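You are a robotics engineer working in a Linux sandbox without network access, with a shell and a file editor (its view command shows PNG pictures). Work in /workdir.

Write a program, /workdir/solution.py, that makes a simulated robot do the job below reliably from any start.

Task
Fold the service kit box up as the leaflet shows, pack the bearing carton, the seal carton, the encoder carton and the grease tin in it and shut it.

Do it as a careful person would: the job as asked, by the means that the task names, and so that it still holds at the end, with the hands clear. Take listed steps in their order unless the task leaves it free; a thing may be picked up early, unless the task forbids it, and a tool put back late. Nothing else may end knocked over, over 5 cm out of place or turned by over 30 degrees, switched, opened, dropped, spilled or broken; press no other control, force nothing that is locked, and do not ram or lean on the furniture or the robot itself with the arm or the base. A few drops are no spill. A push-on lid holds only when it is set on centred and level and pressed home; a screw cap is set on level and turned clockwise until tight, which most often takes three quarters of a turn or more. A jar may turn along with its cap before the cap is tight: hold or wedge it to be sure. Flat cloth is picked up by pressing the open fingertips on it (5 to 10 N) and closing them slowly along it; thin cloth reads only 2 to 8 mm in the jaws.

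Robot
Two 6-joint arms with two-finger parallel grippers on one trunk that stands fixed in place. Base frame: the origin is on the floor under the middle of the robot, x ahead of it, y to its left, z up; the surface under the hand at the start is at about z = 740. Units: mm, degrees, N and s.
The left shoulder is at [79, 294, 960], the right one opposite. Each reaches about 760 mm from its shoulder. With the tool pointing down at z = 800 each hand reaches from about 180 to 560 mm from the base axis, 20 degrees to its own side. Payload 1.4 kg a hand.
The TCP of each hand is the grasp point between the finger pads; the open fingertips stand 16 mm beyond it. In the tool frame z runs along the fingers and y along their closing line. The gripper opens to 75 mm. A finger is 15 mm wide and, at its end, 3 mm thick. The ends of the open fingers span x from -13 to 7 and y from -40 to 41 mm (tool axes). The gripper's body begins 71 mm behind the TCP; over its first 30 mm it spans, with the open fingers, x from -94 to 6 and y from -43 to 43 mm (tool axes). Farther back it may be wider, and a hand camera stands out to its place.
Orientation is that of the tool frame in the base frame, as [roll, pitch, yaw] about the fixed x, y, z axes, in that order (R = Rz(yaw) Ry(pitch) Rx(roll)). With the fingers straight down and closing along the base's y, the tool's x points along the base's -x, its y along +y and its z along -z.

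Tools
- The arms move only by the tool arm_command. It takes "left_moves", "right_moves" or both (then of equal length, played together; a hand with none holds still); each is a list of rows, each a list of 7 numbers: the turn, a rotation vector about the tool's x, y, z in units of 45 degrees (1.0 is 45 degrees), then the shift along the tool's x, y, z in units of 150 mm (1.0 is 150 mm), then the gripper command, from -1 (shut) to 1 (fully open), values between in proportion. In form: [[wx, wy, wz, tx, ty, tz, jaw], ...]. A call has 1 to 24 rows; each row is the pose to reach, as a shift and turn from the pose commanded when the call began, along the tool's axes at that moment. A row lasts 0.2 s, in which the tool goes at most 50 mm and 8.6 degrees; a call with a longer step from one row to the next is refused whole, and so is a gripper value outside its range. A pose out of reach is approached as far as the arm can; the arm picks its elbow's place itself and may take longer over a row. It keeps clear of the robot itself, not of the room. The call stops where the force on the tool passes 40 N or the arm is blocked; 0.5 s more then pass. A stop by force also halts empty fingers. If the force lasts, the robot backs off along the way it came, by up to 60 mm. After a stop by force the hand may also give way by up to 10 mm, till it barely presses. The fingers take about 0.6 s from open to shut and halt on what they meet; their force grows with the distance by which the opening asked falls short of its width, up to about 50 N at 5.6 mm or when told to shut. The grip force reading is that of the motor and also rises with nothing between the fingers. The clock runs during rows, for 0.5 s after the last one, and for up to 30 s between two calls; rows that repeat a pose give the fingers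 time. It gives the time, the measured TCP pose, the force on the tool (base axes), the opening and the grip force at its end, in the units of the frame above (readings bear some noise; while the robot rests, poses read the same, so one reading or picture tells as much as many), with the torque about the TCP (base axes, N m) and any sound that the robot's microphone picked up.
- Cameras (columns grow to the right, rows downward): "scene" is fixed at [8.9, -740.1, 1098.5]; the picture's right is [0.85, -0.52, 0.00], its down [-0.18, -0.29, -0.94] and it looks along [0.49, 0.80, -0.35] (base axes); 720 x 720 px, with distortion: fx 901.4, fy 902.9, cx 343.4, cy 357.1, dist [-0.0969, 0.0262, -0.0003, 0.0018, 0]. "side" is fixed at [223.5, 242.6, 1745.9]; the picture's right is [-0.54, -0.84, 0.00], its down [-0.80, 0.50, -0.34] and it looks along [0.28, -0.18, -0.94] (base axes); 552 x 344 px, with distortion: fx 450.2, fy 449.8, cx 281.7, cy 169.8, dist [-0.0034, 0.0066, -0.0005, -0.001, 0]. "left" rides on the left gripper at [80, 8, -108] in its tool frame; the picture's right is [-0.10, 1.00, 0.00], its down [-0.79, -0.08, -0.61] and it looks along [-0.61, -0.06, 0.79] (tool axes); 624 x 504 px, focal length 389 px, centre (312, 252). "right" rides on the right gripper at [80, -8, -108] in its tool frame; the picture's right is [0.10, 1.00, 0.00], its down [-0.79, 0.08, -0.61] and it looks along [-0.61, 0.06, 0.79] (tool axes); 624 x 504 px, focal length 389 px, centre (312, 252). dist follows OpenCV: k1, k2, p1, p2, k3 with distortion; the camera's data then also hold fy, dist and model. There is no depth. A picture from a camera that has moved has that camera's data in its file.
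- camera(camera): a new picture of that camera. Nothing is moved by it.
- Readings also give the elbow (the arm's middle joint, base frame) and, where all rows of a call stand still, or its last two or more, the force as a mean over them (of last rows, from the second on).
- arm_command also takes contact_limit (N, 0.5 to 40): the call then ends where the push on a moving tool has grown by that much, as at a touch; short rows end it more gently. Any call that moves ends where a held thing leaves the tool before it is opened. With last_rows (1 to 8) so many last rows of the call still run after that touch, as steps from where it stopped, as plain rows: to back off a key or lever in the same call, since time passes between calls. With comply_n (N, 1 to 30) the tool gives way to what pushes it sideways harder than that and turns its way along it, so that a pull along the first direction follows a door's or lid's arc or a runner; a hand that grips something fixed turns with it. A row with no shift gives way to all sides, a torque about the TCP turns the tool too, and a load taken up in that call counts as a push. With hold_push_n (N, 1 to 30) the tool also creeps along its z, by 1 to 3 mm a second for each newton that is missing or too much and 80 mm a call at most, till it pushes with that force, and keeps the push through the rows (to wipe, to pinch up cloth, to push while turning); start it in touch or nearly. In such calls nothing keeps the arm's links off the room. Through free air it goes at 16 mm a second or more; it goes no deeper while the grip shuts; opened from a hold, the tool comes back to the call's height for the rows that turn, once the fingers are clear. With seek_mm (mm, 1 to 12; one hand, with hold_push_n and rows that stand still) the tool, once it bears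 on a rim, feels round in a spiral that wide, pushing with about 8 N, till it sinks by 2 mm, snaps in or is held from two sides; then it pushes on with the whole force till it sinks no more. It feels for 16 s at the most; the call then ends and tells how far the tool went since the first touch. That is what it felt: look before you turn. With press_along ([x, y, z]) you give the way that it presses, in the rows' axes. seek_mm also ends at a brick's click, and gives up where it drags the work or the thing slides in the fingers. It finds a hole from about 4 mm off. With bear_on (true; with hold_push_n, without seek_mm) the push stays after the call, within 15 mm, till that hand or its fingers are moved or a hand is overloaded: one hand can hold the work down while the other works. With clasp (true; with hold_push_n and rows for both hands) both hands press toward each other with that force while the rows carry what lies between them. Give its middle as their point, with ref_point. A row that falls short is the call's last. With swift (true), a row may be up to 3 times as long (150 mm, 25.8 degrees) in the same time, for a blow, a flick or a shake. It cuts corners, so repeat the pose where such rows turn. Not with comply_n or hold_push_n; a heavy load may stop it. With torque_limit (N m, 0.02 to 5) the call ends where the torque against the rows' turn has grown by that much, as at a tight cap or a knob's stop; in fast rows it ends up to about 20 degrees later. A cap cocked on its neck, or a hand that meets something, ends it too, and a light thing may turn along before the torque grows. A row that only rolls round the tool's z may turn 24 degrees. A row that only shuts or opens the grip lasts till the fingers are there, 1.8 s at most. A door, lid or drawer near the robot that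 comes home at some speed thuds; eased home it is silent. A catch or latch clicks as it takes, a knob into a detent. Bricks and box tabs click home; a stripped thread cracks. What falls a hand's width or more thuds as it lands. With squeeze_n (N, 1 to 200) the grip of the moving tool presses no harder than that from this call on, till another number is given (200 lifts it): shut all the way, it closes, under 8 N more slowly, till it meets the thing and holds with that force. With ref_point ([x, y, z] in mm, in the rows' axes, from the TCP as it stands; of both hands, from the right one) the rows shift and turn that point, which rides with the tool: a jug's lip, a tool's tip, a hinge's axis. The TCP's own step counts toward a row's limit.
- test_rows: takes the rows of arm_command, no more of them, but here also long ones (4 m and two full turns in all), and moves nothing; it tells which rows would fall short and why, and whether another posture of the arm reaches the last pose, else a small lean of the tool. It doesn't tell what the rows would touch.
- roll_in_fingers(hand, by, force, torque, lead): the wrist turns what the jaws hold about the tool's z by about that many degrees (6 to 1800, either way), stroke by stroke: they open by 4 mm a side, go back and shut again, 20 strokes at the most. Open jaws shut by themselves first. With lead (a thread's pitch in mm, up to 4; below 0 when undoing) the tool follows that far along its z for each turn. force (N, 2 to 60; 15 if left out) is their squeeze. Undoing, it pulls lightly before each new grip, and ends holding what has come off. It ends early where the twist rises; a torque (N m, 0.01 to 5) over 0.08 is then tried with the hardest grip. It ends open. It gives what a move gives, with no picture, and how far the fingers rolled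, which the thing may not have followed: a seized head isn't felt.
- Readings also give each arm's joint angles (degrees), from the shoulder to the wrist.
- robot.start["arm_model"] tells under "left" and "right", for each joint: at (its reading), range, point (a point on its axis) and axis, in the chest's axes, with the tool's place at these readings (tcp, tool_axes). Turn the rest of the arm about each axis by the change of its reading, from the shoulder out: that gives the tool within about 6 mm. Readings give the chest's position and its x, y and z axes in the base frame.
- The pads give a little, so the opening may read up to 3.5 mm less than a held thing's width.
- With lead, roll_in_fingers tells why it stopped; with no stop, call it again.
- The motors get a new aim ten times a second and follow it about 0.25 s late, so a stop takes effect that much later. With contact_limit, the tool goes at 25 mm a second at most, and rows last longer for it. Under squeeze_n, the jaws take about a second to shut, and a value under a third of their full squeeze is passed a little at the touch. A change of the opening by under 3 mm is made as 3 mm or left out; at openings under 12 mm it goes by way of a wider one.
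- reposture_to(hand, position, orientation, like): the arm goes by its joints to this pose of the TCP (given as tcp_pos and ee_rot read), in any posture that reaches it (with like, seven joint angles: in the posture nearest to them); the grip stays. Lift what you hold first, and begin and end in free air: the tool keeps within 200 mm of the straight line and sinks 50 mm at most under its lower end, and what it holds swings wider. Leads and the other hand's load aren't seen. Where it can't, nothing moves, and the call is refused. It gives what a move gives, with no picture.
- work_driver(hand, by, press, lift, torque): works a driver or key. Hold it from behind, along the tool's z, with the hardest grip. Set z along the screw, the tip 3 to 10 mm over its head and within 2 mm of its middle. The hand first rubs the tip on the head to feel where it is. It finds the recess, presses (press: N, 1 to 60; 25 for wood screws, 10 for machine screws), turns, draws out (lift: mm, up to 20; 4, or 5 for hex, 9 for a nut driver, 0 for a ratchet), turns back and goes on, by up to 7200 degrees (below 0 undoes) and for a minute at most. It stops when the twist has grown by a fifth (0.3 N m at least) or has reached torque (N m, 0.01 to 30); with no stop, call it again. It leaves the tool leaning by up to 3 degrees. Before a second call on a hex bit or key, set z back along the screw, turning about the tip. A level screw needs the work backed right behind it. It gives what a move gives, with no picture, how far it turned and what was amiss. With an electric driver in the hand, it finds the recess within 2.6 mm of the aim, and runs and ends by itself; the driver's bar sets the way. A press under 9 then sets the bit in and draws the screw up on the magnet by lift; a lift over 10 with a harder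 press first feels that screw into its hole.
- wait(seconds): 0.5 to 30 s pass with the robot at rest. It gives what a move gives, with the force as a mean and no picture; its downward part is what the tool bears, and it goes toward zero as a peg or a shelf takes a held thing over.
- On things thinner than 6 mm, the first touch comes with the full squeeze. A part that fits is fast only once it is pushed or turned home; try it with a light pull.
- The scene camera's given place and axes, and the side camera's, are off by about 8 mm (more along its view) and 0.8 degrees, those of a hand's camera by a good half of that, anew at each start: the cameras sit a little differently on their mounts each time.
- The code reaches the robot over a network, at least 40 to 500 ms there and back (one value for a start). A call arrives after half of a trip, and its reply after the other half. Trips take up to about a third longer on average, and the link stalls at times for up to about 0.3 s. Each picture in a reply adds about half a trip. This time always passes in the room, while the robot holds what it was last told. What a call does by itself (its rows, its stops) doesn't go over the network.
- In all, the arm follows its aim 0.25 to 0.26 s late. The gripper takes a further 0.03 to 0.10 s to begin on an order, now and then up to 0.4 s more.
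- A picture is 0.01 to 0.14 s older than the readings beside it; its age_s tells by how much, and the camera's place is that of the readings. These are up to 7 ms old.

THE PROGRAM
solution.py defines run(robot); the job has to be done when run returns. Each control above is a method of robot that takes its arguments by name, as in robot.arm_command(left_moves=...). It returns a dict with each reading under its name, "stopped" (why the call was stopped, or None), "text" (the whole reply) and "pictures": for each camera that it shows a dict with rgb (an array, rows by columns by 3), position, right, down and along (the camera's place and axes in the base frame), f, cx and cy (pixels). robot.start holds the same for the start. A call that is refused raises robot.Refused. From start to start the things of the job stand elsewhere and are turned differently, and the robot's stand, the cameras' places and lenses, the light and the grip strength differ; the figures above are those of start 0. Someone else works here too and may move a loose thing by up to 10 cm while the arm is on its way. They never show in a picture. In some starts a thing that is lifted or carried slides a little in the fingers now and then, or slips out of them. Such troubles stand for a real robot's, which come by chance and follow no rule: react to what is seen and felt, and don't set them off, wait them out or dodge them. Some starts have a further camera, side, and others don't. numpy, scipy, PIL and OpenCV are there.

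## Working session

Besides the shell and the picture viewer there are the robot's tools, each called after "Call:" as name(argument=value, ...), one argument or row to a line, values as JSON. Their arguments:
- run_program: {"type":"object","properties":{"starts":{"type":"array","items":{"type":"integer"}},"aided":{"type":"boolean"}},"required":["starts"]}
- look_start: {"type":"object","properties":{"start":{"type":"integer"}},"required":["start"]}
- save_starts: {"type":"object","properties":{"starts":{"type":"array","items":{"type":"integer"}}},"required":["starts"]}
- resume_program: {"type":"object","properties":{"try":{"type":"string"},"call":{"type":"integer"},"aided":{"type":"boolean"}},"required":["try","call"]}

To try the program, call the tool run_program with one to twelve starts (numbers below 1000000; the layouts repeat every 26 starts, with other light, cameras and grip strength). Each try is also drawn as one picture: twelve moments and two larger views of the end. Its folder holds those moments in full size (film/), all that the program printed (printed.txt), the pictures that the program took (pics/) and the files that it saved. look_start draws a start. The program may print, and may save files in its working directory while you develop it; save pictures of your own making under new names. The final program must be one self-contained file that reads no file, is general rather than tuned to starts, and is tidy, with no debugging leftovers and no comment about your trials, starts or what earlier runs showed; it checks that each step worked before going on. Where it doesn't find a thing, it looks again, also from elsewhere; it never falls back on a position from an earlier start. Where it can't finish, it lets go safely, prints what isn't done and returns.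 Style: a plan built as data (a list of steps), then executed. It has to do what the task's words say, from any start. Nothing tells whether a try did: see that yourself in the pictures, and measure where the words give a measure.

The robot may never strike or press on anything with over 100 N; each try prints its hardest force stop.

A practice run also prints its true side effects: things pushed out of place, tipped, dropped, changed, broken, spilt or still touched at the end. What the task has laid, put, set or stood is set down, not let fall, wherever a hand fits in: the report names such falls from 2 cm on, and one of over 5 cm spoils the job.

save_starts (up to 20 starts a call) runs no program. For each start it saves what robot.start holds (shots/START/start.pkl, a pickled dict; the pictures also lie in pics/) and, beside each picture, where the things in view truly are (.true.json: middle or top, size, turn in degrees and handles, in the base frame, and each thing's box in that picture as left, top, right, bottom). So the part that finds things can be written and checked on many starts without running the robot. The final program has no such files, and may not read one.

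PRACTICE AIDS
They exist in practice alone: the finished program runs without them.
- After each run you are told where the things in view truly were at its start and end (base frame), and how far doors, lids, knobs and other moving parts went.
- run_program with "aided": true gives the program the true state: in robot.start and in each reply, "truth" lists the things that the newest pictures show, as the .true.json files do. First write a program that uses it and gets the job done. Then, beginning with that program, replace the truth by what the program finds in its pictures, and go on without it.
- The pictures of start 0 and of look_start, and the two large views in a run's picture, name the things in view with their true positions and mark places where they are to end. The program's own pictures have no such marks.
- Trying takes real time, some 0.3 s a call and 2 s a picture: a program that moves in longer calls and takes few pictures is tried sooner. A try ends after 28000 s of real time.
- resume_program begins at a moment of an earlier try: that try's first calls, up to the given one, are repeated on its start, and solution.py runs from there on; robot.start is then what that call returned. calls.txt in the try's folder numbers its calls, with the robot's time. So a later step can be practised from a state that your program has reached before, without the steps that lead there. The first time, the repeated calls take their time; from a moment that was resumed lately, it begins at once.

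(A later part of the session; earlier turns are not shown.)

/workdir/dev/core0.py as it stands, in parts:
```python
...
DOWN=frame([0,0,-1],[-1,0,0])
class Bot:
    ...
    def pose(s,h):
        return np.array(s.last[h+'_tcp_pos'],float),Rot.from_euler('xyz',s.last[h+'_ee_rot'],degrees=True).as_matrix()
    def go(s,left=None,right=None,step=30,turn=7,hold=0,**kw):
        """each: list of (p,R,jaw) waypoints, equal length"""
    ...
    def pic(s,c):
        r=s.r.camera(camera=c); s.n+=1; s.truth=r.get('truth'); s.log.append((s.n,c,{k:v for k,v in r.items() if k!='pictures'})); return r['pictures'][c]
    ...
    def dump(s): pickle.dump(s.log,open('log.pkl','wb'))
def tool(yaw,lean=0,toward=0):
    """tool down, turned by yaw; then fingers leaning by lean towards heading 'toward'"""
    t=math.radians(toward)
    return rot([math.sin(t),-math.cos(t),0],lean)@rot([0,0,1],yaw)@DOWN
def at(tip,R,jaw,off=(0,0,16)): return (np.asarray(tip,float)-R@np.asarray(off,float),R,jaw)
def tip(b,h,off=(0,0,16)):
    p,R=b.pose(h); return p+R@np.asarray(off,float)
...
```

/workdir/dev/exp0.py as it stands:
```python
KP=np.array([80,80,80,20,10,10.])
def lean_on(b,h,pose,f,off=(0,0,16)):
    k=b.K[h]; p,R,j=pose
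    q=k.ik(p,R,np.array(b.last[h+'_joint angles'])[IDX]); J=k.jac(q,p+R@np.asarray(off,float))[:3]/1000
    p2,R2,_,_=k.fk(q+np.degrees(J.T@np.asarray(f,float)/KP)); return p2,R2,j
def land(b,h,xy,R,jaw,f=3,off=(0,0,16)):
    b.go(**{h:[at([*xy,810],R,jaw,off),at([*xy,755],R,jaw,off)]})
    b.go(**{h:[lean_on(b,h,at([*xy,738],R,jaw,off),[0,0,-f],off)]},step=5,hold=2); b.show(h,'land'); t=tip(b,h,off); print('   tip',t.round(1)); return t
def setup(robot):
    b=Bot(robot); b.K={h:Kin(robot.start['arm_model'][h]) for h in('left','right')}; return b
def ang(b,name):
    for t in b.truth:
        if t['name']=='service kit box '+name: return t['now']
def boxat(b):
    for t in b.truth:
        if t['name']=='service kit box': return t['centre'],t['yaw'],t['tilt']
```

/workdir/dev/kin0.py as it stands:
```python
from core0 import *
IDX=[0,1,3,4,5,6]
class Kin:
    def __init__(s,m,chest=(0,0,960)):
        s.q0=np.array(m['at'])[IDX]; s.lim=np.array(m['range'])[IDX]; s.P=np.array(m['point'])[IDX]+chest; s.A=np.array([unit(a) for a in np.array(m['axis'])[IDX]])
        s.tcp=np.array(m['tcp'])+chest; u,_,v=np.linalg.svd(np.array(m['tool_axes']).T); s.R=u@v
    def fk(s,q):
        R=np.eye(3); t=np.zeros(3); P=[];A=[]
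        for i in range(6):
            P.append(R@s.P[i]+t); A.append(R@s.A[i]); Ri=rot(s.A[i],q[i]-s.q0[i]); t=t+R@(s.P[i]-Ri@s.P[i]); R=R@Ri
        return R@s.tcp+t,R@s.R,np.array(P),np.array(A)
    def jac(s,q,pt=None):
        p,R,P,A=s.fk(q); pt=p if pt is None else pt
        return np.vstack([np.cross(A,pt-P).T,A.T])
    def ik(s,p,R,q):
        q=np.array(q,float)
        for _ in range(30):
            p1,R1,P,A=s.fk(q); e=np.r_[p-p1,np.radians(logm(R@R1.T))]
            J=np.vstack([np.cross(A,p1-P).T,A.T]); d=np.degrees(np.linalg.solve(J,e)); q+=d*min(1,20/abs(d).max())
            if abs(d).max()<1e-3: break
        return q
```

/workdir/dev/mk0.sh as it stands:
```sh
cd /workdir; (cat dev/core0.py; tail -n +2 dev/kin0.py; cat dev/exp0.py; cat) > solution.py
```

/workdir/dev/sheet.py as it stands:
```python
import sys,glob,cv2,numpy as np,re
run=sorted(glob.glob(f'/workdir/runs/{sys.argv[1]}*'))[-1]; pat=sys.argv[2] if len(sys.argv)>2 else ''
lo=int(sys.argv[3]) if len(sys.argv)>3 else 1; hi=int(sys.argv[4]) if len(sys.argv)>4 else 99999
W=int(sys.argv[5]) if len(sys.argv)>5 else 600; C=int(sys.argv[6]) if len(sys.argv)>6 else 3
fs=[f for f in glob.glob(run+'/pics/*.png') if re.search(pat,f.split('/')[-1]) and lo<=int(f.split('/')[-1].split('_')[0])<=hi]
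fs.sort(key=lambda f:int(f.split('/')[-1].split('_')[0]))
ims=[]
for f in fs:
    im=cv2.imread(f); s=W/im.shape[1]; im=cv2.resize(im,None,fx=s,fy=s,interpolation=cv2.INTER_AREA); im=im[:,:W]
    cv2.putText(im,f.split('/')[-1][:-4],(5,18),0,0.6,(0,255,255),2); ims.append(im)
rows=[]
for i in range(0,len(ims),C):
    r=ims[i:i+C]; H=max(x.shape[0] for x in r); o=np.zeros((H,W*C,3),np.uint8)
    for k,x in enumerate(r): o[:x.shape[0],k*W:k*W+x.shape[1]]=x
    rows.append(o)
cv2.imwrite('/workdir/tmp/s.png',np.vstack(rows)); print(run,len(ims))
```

Call:
run_program(
  starts=[25],
  aided=true,
)

```text
start 25: the program ran to its end; ended at 92 s after 37 calls; force stops 0; side effects: sk box is still touched; picture: runs/012_start25/film.png
truly, at the start (base frame, mm): service kit box middle [457.0, -28.0, 741.0], turned 0.0 degrees; bearing carton middle [384.0, -449.0, 748.0], turned -152.0 degrees; service kit box inside top [457.0, -27.0, 743.0], turned 0.0 degrees; seal carton middle [611.0, -319.0, 748.0], turned -27.0 degrees; encoder carton middle [603.0, 352.0, 749.0], turned -13.0 degrees; grease tin middle [466.0, 455.0, 749.0], turned -113.0 degrees; service kit box lid flap middle [458.0, 281.0, 741.0], turned to 0.0 degrees (shut 90.0, open 0.0); service kit box left lid wing middle [350.0, 187.0, 741.0], turned to 0.0 degrees (shut 90.0, open 0.0); service kit box inner wall middle [456.0, -196.0, 741.0], turned to -0.0 degrees (shut 90.0, open 0.0); service kit box left front ear middle [338.0, -135.0, 741.0], turned to -0.0 degrees (shut 90.0, open 0.0); service kit box lid middle [458.0, 183.0, 741.0], turned to 0.0 degrees (shut 90.0, open 0.0); service kit box wall top middle [456.0, -167.0, 741.0], turned to -0.0 degrees (shut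 90.0, open 0.0); service kit box front wall middle [456.0, -137.0, 741.0], turned to -0.0 degrees (shut 90.0, open 0.0)
truly, at the end (base frame, mm): service kit box middle [444.0, -31.0, 741.0], turned 4.0 degrees; bearing carton middle [384.0, -449.0, 748.0], turned -152.0 degrees; service kit box inside top [444.0, -29.0, 743.0], turned 4.0 degrees; seal carton middle [611.0, -319.0, 748.0], turned -27.0 degrees; encoder carton middle [603.0, 352.0, 749.0], turned -13.0 degrees; grease tin middle [466.0, 455.0, 749.0], turned -113.0 degrees; service kit box back wall middle [437.0, 77.0, 741.0], turned to 0.1 degrees (shut 90.0, open 0.0); service kit box left side middle [327.0, -40.0, 742.0], turned to 0.7 degrees (shut 90.0, open 0.0); service kit box left front ear middle [334.0, -147.0, 742.0], turned to -0.1 degrees (shut 90.0, open 0.0); service kit box left back ear middle [319.0, 68.0, 742.0], turned to 1.1 degrees (shut 90.0, open 0.0); service kit box right back ear middle [554.0, 85.0, 742.0], turned to 1.2 degrees (shut 90.0, open 0.0); service kit box lid middle [429.0, 180.0, 742.0], turned to -0.1 degrees (shut 90.0, open 0.0); service kit box front wall middle [452.0, -139.0, 742.0], turned to 0.0 degrees (shut 90.0, open 0.0); service kit box right side middle [562.0, -22.0, 742.0], turned to 0.1 degrees (shut 90.0, open 0.0); service kit box wall top middle [454.0, -169.0, 742.0], turned to 0.0 degrees (shut 90.0, open 0.0); service kit box left lid wing middle [322.0, 175.0, 742.0], turned to 0.0 degrees (shut 90.0, open 0.0)
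truly, parts that move: service kit box lid flap turns from 90 (shut) to 0 (open) degrees: 0 at the start, 0 to 0 on the way, 0 at the end; service kit box left lid wing turns from 90 (shut) to 0 (open) degrees: 0 at the start, 0 to 0 on the way, 0 at the end; service kit box inner wall turns from 90 (shut) to 0 (open) degrees: -0 at the start, -0 to -0 on the way, -0 at the end; service kit box left front ear turns from 90 (shut) to 0 (open) degrees: -0 at the start, -0.1 to -0 on the way, -0.1 at the end; service kit box lid turns from 90 (shut) to 0 (open) degrees: 0 at the start, -0.1 to 0 on the way, -0.1 at the end; service kit box wall top turns from 90 (shut) to 0 (open) degrees: -0 at the start, -0 to -0 on the way, 0 at the end; service kit box front wall turns from 90 (shut) to 0 (open) degrees: -0 at the start, -0 to -0 on the way, 0 at the end; service kit box back wall turns from 90 (shut) to 0 (open) degrees: -0 at the start, -0 to 9.2 on the way, 0.1 at the end
2 land left [457.9  36.6 764.2] err [ 3.6 -0.4 16. ] [-0.4 -0.6  0.4] F [-1.7, 0.6, 5.5] [-1.94, 2.36, 6.31] w 0.0 q [27.5, 50.7, 0.0, 83.6, 28.2, 65.4, -28.3]
   tip [458.7  28.7 750.3]
([435.0, -29.0, 741.0], 0.0, 0) [418.58852753  27.17647864 751.00748449]
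([435.0, -29.0, 741.0], 0.0, 0)
    under tip [-59.8  -2.1 -14.4] F [-6.01, -2.24, 3.75] angle 0.0 ([435.0, -29.0, 741.0], 0.0, 0)
    10 tip [-58.8  -2.5  -7.4] F [-4.09, 1.07, -3.5] angle 5.4 ([436.0, -29.0, 742.0], 0.0, 1)
      back 0.0
    20 tip [-57.4  -2.7   0.7] F [-3.53, 0.26, -4.2] angle 7.4 ([436.0, -29.0, 745.0], 1.0, 3)
      back -0.0
    35 tip [-56.3  -3.2   6.6] F [-4.4, 0.5, -3.46] angle 8.8 ([437.0, -29.0, 748.0], 1.0, 5)
      back 0.1
    50 tip [-53.8  -5.5  15.2] F [-5.56, -0.61, -3.24] angle 10.7 ([438.0, -29.0, 751.0], 2.0, 7)
      back 5.9
    70 tip [-43.2 -12.7  21.6] F [-4.74, -0.41, -3.93] angle 11.5 ([444.0, -30.0, 754.0], 4.0, 9)
      back 6.0
    90 tip [-0.1  0.8 43.8] F [-1.91, -2.2, 0.77] angle 0.7 ([444.0, -31.0, 741.0], 4.0, 0)
      back 0.7
    110 tip [13.4 -0.2 40.3] F [-2.02, -1.99, 0.6] angle 0.7 ([444.0, -31.0, 741.0], 4.0, 0)
      back 0.7
    125 tip [22.7 -1.4 35. ] F [-1.73, -1.59, 0.56] angle 0.7 ([444.0, -31.0, 741.0], 4.0, 0)
      back 0.7
    140 tip [31.8 -0.6 28.3] F [-2.02, -1.76, 0.82] angle 0.7 ([444.0, -31.0, 741.0], 4.0, 0)
      back 0.7
    155 tip [37.4 -0.9 19.5] F [-2.02, -1.54, 1.3] angle 0.7 ([444.0, -31.0, 741.0], 4.0, 0)
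      back 0.7
    170 tip [40.8 -1.5  8.1] F [-1.54, -1.32, 1.04] angle 0.7 ([444.0, -31.0, 741.0], 4.0, 0)
      back 0.7
0.7
0.7
0.7
```

```bash
cd /workdir; head -12 runs/012*/printed.txt; python3 dev/sheet.py 012
```

```text
2 land left [457.9  36.6 764.2] err [ 3.6 -0.4 16. ] [-0.4 -0.6  0.4] F [-1.7, 0.6, 5.5] [-1.94, 2.36, 6.31] w 0.0 q [27.5, 50.7, 0.0, 83.6, 28.2, 65.4, -28.3]
   tip [458.7  28.7 750.3]
([435.0, -29.0, 741.0], 0.0, 0) [418.58852753  27.17647864 751.00748449]
([435.0, -29.0, 741.0], 0.0, 0)
    under tip [-59.8  -2.1 -14.4] F [-6.01, -2.24, 3.75] angle 0.0 ([435.0, -29.0, 741.0], 0.0, 0)
    10 tip [-58.8  -2.5  -7.4] F [-4.09, 1.07, -3.5] angle 5.4 ([436.0, -29.0, 742.0], 0.0, 1)
      back 0.0
    20 tip [-57.4  -2.7   0.7] F [-3.53, 0.26, -4.2] angle 7.4 ([436.0, -29.0, 745.0], 1.0, 3)
      back -0.0
    35 tip [-56.3  -3.2   6.6] F [-4.4, 0.5, -3.46] angle 8.8 ([437.0, -29.0, 748.0], 1.0, 5)
      back 0.1
    50 tip [-53.8  -5.5  15.2] F [-5.56, -0.61, -3.24] angle 10.7 ([438.0, -29.0, 751.0], 2.0, 7)
/workdir/runs/012_start25 6
```

View /workdir/tmp/s.png

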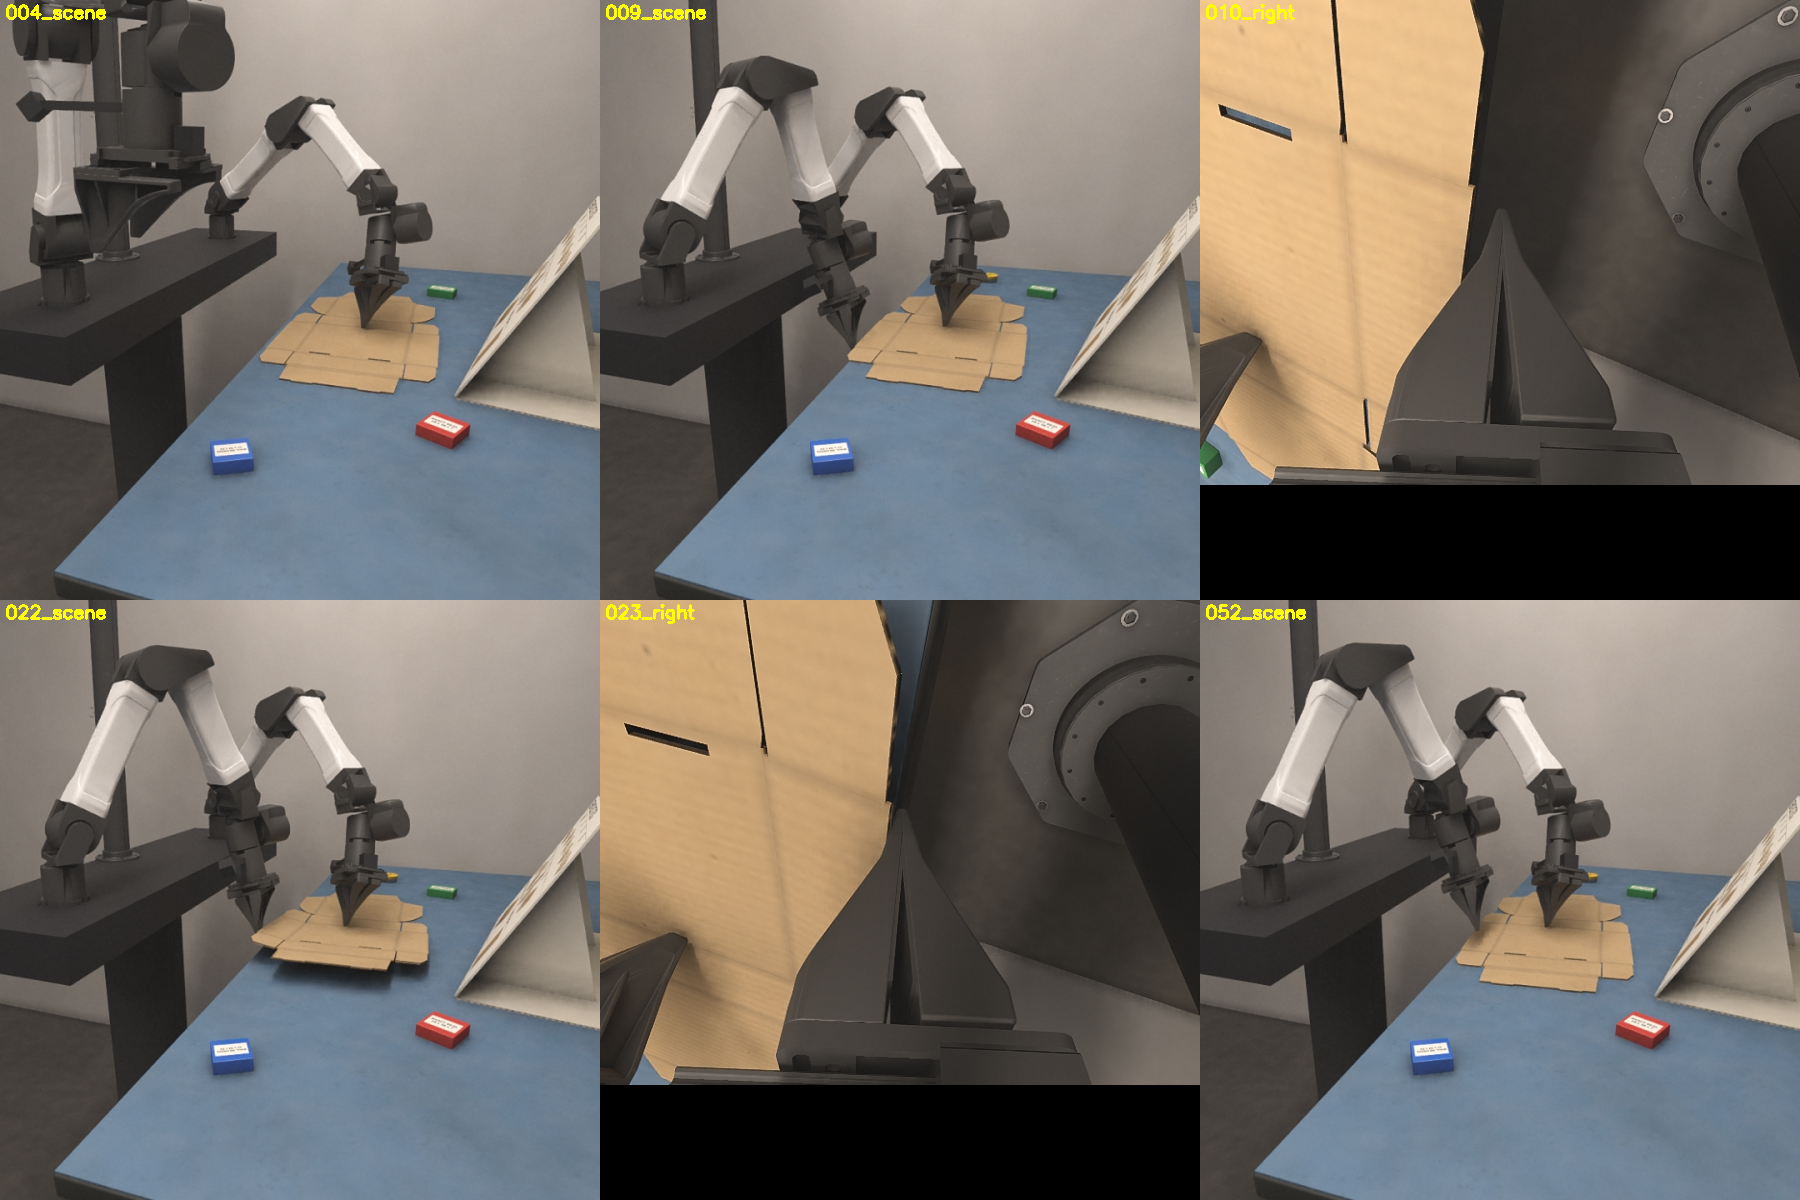

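```bash
cd /workdir; cat >> dev/exp0.py <<'E'
def wrench_on(b,h,pose,f,off=(0,0,16),m=(0,0,0)):
    k=b.K[h]; p,R,j=pose
    q=k.ik(p,R,np.array(b.last[h+'_joint angles'])[IDX]); J=k.jac(q,p+R@np.asarray(off,float))
    p2,R2,_,_=k.fk(q+np.degrees((J[:3].T@np.asarray(f,float)/1000+J[3:].T@np.asarray(m,float))/KP)); return p2,R2,j
def rep(b,h,tag,off,o,name):
    p,R=b.pose(h)
    print('  ',b.n,tag,'tip',(tip(b,h,off)-o).round(1),'lean',round(math.degrees(math.atan2(R[0,2],-R[2,2])),1),'w',b.last[h+'_grip_width'],b.last[h+'_finger_force'],'F',b.last.get(h+'_mean force',b.last[h+'_ft_force']),'M',b.last[h+'_wrist_torque'],'ANG',ang(b,name),boxat(b))
E
bash dev/mk0.sh <<'E'
def run(robot):
    b=setup(robot); name='left side'; h='right'
    b.go(left=[([350,330,950],DOWN,75)])
    c,yaw,_=boxat(b); hx=c[0]-91.5; y=c[1]-10; o=np.array([hx,y,743]); a=16; N=25
    fin=lambda w:(0,-w/2,16)
    R=tool(90,2,0)
    b.go(right=[at([hx+a,y,800],R,75,fin(75)),at([hx+a,y,755],R,75,fin(75))])
    b.go(right=[lean_on(b,h,at([hx+a,y,743],R,75,fin(75)),[0,0,-N],(0,-25,16))],step=8,hold=2); rep(b,h,'land',fin(75),o,name)
    b.pic('scene'); b.pic('right')
    t=tip(b,h,fin(75))
    b.go(right=[lean_on(b,h,at(t,R,0,fin(69)),[0,0,-N],(0,-25,16))],hold=5,squeeze_n=15); w=b.last[h+'_grip_width']; rep(b,h,'squeeze',fin(w),o,name)
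    b.pic('right')
    t=tip(b,h,fin(w))
    for ph in (4,8,12,18,25,32,40):
        b.go(right=[lean_on(b,h,at(t,tool(90,2-ph,0),0,fin(w)),[0,0,-N],fin(w))],turn=3,hold=2); rep(b,h,ph,fin(b.last[h+'_grip_width']),o,name)
        if b.last[h+'_grip_width']<40: break
    b.pic('scene'); b.pic('right')
    b.go(right=[(None,None,75)],hold=3); rep(b,h,'open',fin(75),o,name)
    b.dump()
E
```

```text
(no output)
```

Call:
run_program(
  starts=[17],
  aided=true,
)

```text
start 17: the program ran to its end; ended at 21 s after 15 calls; force stops 1, the hardest at 40 N; side effects: sk box left side is still touched; picture: runs/013_start17/film.png
truly, at the start (base frame, mm): service kit box middle [391.0, -77.0, 741.0], turned 0.0 degrees; bearing carton middle [302.0, -438.0, 748.0], turned 109.0 degrees; service kit box inside top [391.0, -75.0, 743.0], turned 0.0 degrees; seal carton middle [438.0, -441.0, 748.0], turned -105.0 degrees; encoder carton middle [551.0, 367.0, 749.0], turned 67.0 degrees; grease tin middle [265.0, 311.0, 749.0], turned 45.0 degrees; service kit box left back ear middle [273.0, 31.0, 741.0], turned to 0.0 degrees (shut 90.0, open 0.0); service kit box left lid wing middle [284.0, 138.0, 741.0], turned to 0.0 degrees (shut 90.0, open 0.0); service kit box back wall middle [391.0, 31.0, 741.0], turned to -0.0 degrees (shut 90.0, open 0.0); service kit box left side middle [272.0, -76.0, 741.0], turned to 0.0 degrees (shut 90.0, open 0.0); service kit box lid middle [391.0, 134.0, 741.0], turned to 0.0 degrees (shut 90.0, open 0.0); service kit box left front ear middle [272.0, -184.0, 741.0], turned to -0.0 degrees (shut 90.0, open 0.0); service kit box front wall middle [390.0, -185.0, 741.0], turned to -0.0 degrees (shut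 90.0, open 0.0); service kit box wall top middle [390.0, -215.0, 741.0], turned to -0.0 degrees (shut 90.0, open 0.0); service kit box inner wall middle [390.0, -244.0, 741.0], turned to -0.0 degrees (shut 90.0, open 0.0); service kit box lid flap middle [391.0, 233.0, 741.0], turned to 0.0 degrees (shut 90.0, open 0.0)
truly, at the end (base frame, mm): service kit box middle [383.0, -77.0, 742.0], turned 0.0 degrees; bearing carton middle [302.0, -438.0, 748.0], turned 109.0 degrees; service kit box inside top [383.0, -75.0, 743.0], turned 0.0 degrees; seal carton middle [438.0, -441.0, 748.0], turned -105.0 degrees; encoder carton middle [551.0, 367.0, 749.0], turned 67.0 degrees; grease tin middle [265.0, 311.0, 749.0], turned 45.0 degrees; service kit box left side middle [265.0, -76.0, 742.0], turned to 1.4 degrees (shut 90.0, open 0.0); service kit box left front ear middle [264.0, -184.0, 742.0], turned to 0.1 degrees (shut 90.0, open 0.0); service kit box left back ear middle [266.0, 32.0, 742.0], turned to 0.1 degrees (shut 90.0, open 0.0); service kit box front wall middle [382.0, -185.0, 742.0], turned to 0.1 degrees (shut 90.0, open 0.0); service kit box back wall middle [384.0, 31.0, 742.0], turned to 0.1 degrees (shut 90.0, open 0.0); service kit box wall top middle [382.0, -215.0, 742.0], turned to -0.0 degrees (shut 90.0, open 0.0); service kit box inner wall middle [381.0, -244.0, 742.0], turned to -0.0 degrees (shut 90.0, open 0.0); service kit box left lid wing middle [277.0, 139.0, 742.0], turned to 0.2 degrees (shut 90.0, open 0.0); service kit box lid flap middle [385.0, 233.0, 742.0], turned to -0.0 degrees (shut 90.0, open 0.0); service kit box right side middle [501.0, -78.0, 742.0], turned to -0.0 degrees (shut 90.0, open 0.0)
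truly, parts that move: service kit box left back ear turns from 90 (shut) to 0 (open) degrees: 0 at the start, 0 to 0.1 on the way, 0.1 at the end; service kit box left lid wing turns from 90 (shut) to 0 (open) degrees: 0 at the start, 0 to 0.2 on the way, 0.2 at the end; service kit box back wall turns from 90 (shut) to 0 (open) degrees: -0 at the start, -0 to 0.1 on the way, 0.1 at the end; service kit box left side turns from 90 (shut) to 0 (open) degrees: 0 at the start, 0 to 16.8 on the way, 1.4 at the end; service kit box lid turns from 90 (shut) to 0 (open) degrees: 0 at the start, 0 to 0 on the way, 0 at the end; service kit box left front ear turns from 90 (shut) to 0 (open) degrees: -0 at the start, -0 to 0.1 on the way, 0.1 at the end; service kit box front wall turns from 90 (shut) to 0 (open) degrees: -0 at the start, -0 to 0.1 on the way, 0.1 at the end; service kit box wall top turns from 90 (shut) to 0 (open) degrees: -0 at the start, -0 to -0 on the way, -0 at the end
   3 land tip [ 4.7 -3.5 -1.2] lean -0.6 w 74.9 0.0 F [-1.88, -1.29, 25.96] M [0.06, -0.92, 0.07] ANG 0.1 ([391.0, -77.0, 741.0], 0.0, 0)
   stopped: stopped in row 6 (right hand): the force on the tool passed its limit at 40 N (the readings are from after the stop); the commanded pose is now the measured one
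   6 squeeze tip [ 2.2 -7.1  2.3] lean 2.1 w 58.2 0.0 F [2.78, 0.82, 24.48] M [0.0, -0.01, -0.01] ANG 0.1 ([387.0, -77.0, 741.0], 0.0, 0)
   8 4 tip [-5.9 -6.  -0.5] lean -2.6 w 49.6 10.7 F [-0.77, -0.09, 23.84] M [-0.12, -0.87, 0.06] ANG 3.5 ([387.0, -77.0, 741.0], 0.0, 0)
   9 8 tip [-5.7 -6.2 -0.4] lean -6.1 w 49.6 9.6 F [-0.9, 0.24, 23.68] M [-0.08, -0.9, 0.0] ANG 7.0 ([387.0, -77.0, 741.0], 0.0, 0)
   10 12 tip [-5.6 -6.1  0.3] lean -10.4 w 49.6 9.6 F [-1.28, 0.29, 23.62] M [-0.09, -0.9, -0.08] ANG 11.2 ([387.0, -77.0, 741.0], 0.0, 0)
   11 18 tip [-5.2 -5.8  1.1] lean -16.4 w 49.6 9.5 F [-0.55, 1.12, 22.59] M [-0.11, -0.84, -0.01] ANG 16.8 ([387.0, -77.0, 741.0], 0.0, 0)
   12 25 tip [-9.3 -4.5  1.7] lean -22.8 w 33.6 0.1 F [1.44, 0.74, 21.49] M [0.02, -0.22, -0.04] ANG 1.0 ([385.0, -77.0, 742.0], 0.0, 0)
   15 open tip [-9.4 -5.2  1.4] lean -27.3 w 74.2 0.2 F [1.14, 2.48, 23.47] M [0.07, -0.75, 0.1] ANG 1.4 ([383.0, -77.0, 742.0], 0.0, 0)
```

```bash
cd /workdir; python3 dev/sheet.py 013
```

```text
/workdir/runs/013_start17 5
```

View /workdir/tmp/s.png

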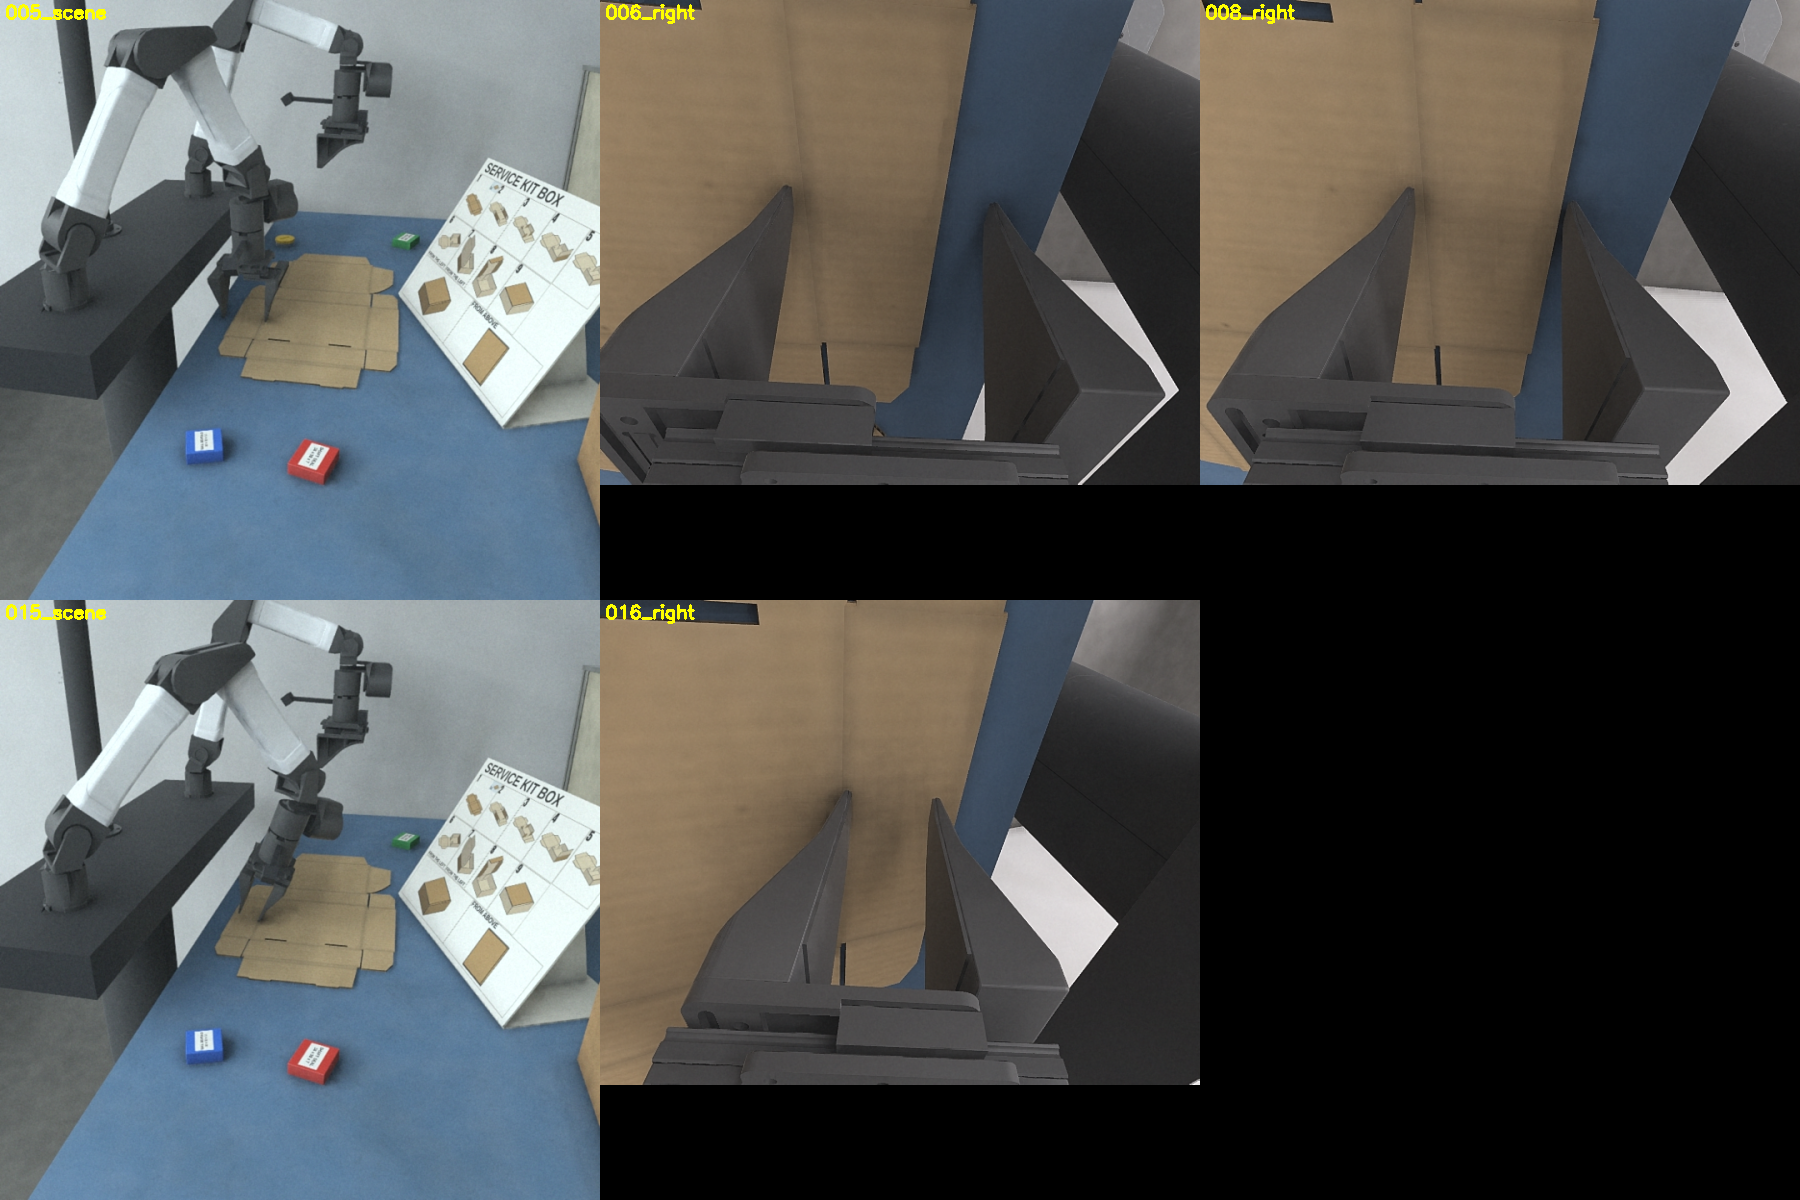

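```bash
cd /workdir; bash dev/mk0.sh <<'E'
def run(robot):
    b=setup(robot); name='left side'; h='right'
    b.go(left=[([350,330,950],DOWN,75)])
    c,yaw,_=boxat(b); hx=c[0]-91.5; y=c[1]-10; o=np.array([hx,y,743]); a=12; N=16
    fin=lambda w:(0,-w/2,16)
    R=tool(90,2,0)
    b.go(right=[at([hx+a,y,800],R,75,fin(75)),at([hx+a,y,752],R,75,fin(75)),at([hx+a,y,742],R,75,fin(75))],hold=1)
    b.go(right=[lean_on(b,h,at([hx+a,y,743],R,75,fin(75)),[0,0,-N],(0,-20,16))],step=5,hold=2); rep(b,h,'land',fin(75),o,name)
    b.pic('right')
    t=tip(b,h,fin(75))
    for stroke in range(3):
        b.go(right=[lean_on(b,h,at(t,R,0,fin(69)),[0,0,-N],(0,-20,16))],hold=3,squeeze_n=30); w=b.last[h+'_grip_width']; rep(b,h,'squeeze',fin(w),o,name)
        b.pic('right')
        t=tip(b,h,fin(w))
        for ph in (10,20,30,42):
            w=b.last[h+'_grip_width']
            b.go(right=[lean_on(b,h,at(t,tool(90,2-ph,0),0,fin(w)),[0,0,-N],fin(w))],turn=4,hold=1); rep(b,h,ph,fin(b.last[h+'_grip_width']),o,name)
            if ang(b,name)<5: return
        b.pic('scene'); b.pic('right')
        b.go(right=[lean_on(b,h,at(t,tool(90,2-ph,0),75,fin(75)),[0,0,-N],fin(75))],hold=3); rep(b,h,'open',fin(75),o,name)
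        b.go(right=[lean_on(b,h,at(t,R,75,fin(75)),[0,0,-N],(0,-20,16))],hold=2); rep(b,h,'upright',fin(75),o,name)
    for k in range(2): b.go(right=[(None,None,None)],hold=23); print(ang(b,'left side'))
    b.dump()
E
```

```text
(no output)
```

Call:
run_program(
  starts=[17],
  aided=true,
)

```text
start 17: the program ran to its end; ended at 13 s after 7 calls; force stops 1, the hardest at 40 N; side effects: sk box left side is still touched; picture: runs/014_start17/film.png
truly, at the start (base frame, mm): service kit box middle [391.0, -77.0, 741.0], turned 0.0 degrees; bearing carton middle [302.0, -438.0, 748.0], turned 109.0 degrees; service kit box inside top [391.0, -75.0, 743.0], turned 0.0 degrees; seal carton middle [438.0, -441.0, 748.0], turned -105.0 degrees; encoder carton middle [551.0, 367.0, 749.0], turned 67.0 degrees; grease tin middle [265.0, 311.0, 749.0], turned 45.0 degrees; service kit box left back ear middle [273.0, 31.0, 741.0], turned to 0.0 degrees (shut 90.0, open 0.0); service kit box left lid wing middle [284.0, 138.0, 741.0], turned to 0.0 degrees (shut 90.0, open 0.0); service kit box back wall middle [391.0, 31.0, 741.0], turned to -0.0 degrees (shut 90.0, open 0.0); service kit box left side middle [272.0, -76.0, 741.0], turned to 0.0 degrees (shut 90.0, open 0.0); service kit box lid middle [391.0, 134.0, 741.0], turned to 0.0 degrees (shut 90.0, open 0.0); service kit box left front ear middle [272.0, -184.0, 741.0], turned to -0.0 degrees (shut 90.0, open 0.0); service kit box front wall middle [390.0, -185.0, 741.0], turned to -0.0 degrees (shut 90.0, open 0.0); service kit box wall top middle [390.0, -215.0, 741.0], turned to -0.0 degrees (shut 90.0, open 0.0); service kit box inner wall middle [390.0, -244.0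, 741.0], turned to -0.0 degrees (shut 90.0, open 0.0); service kit box lid flap middle [391.0, 233.0, 741.0], turned to 0.0 degrees (shut 90.0, open 0.0)
truly, at the end (base frame, mm): service kit box middle [389.0, -76.0, 742.0], turned 0.0 degrees; bearing carton middle [302.0, -438.0, 748.0], turned 109.0 degrees; service kit box inside top [389.0, -75.0, 743.0], turned 0.0 degrees; seal carton middle [438.0, -441.0, 748.0], turned -105.0 degrees; encoder carton middle [551.0, 367.0, 749.0], turned 67.0 degrees; grease tin middle [265.0, 311.0, 749.0], turned 45.0 degrees; service kit box left side middle [271.0, -76.0, 741.0], turned to 0.0 degrees (shut 90.0, open 0.0); service kit box left front ear middle [271.0, -183.0, 742.0], turned to 0.1 degrees (shut 90.0, open 0.0); service kit box left back ear middle [272.0, 32.0, 742.0], turned to 0.3 degrees (shut 90.0, open 0.0); service kit box front wall middle [389.0, -185.0, 742.0], turned to 0.0 degrees (shut 90.0, open 0.0); service kit box back wall middle [390.0, 32.0, 742.0], turned to 0.0 degrees (shut 90.0, open 0.0); service kit box wall top middle [388.0, -215.0, 742.0], turned to -0.0 degrees (shut 90.0, open 0.0); service kit box inner wall middle [388.0, -244.0, 742.0], turned to 0.0 degrees (shut 90.0, open 0.0); service kit box left lid wing middle [283.0, 139.0, 742.0], turned to 0.0 degrees (shut 90.0, open 0.0); service kit box right side middle [507.0, -77.0, 742.0], turned to -0.0 degrees (shut 90.0, open 0.0); service kit box lid flap middle [391.0, 233.0, 742.0], turned to 0.0 degrees (shut 90.0, open 0.0)
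truly, parts that move: service kit box left back ear turns from 90 (shut) to 0 (open) degrees: 0 at the start, 0 to 0.3 on the way, 0.3 at the end; service kit box left lid wing turns from 90 (shut) to 0 (open) degrees: 0 at the start, 0 to 0 on the way, 0 at the end; service kit box back wall turns from 90 (shut) to 0 (open) degrees: -0 at the start, -0 to -0 on the way, 0 at the end; service kit box left side turns from 90 (shut) to 0 (open) degrees: 0 at the start, 0 to 0.8 on the way, 0 at the end; service kit box lid turns from 90 (shut) to 0 (open) degrees: 0 at the start, 0 to 0 on the way, 0 at the end; service kit box left front ear turns from 90 (shut) to 0 (open) degrees: -0 at the start, -0 to 0.1 on the way, 0.1 at the end; service kit box front wall turns from 90 (shut) to 0 (open) degrees: -0 at the start, -0 to 0.3 on the way, 0 at the end; service kit box wall top turns from 90 (shut) to 0 (open) degrees: -0 at the start, -0 to -0 on the way, -0 at the end
   3 land tip [11.   2.8 -0.4] lean 1.0 w 74.6 0.0 F [3.22, 1.73, 15.55] M [-0.11, 0.44, 0.03] ANG 0.0 ([391.0, -77.0, 741.0], 0.0, 0)
   stopped: stopped in row 4 (right hand): the force on the tool passed its limit at 40 N (the readings are from after the stop); the commanded pose is now the measured one
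   5 squeeze tip [-1.   1.3  2. ] lean 1.2 w 49.6 0.0 F [-0.55, -1.18, 16.39] M [0.0, 0.02, -0.01] ANG 0.8 ([391.0, -77.0, 741.0], 0.0, 0)
   7 10 tip [-15.    2.8   0.7] lean -7.2 w 14.7 0.9 F [-0.2, -1.7, 13.2] M [-0.08, -0.24, 0.1] ANG 0.0 ([389.0, -76.0, 742.0], 0.0, 0)
```

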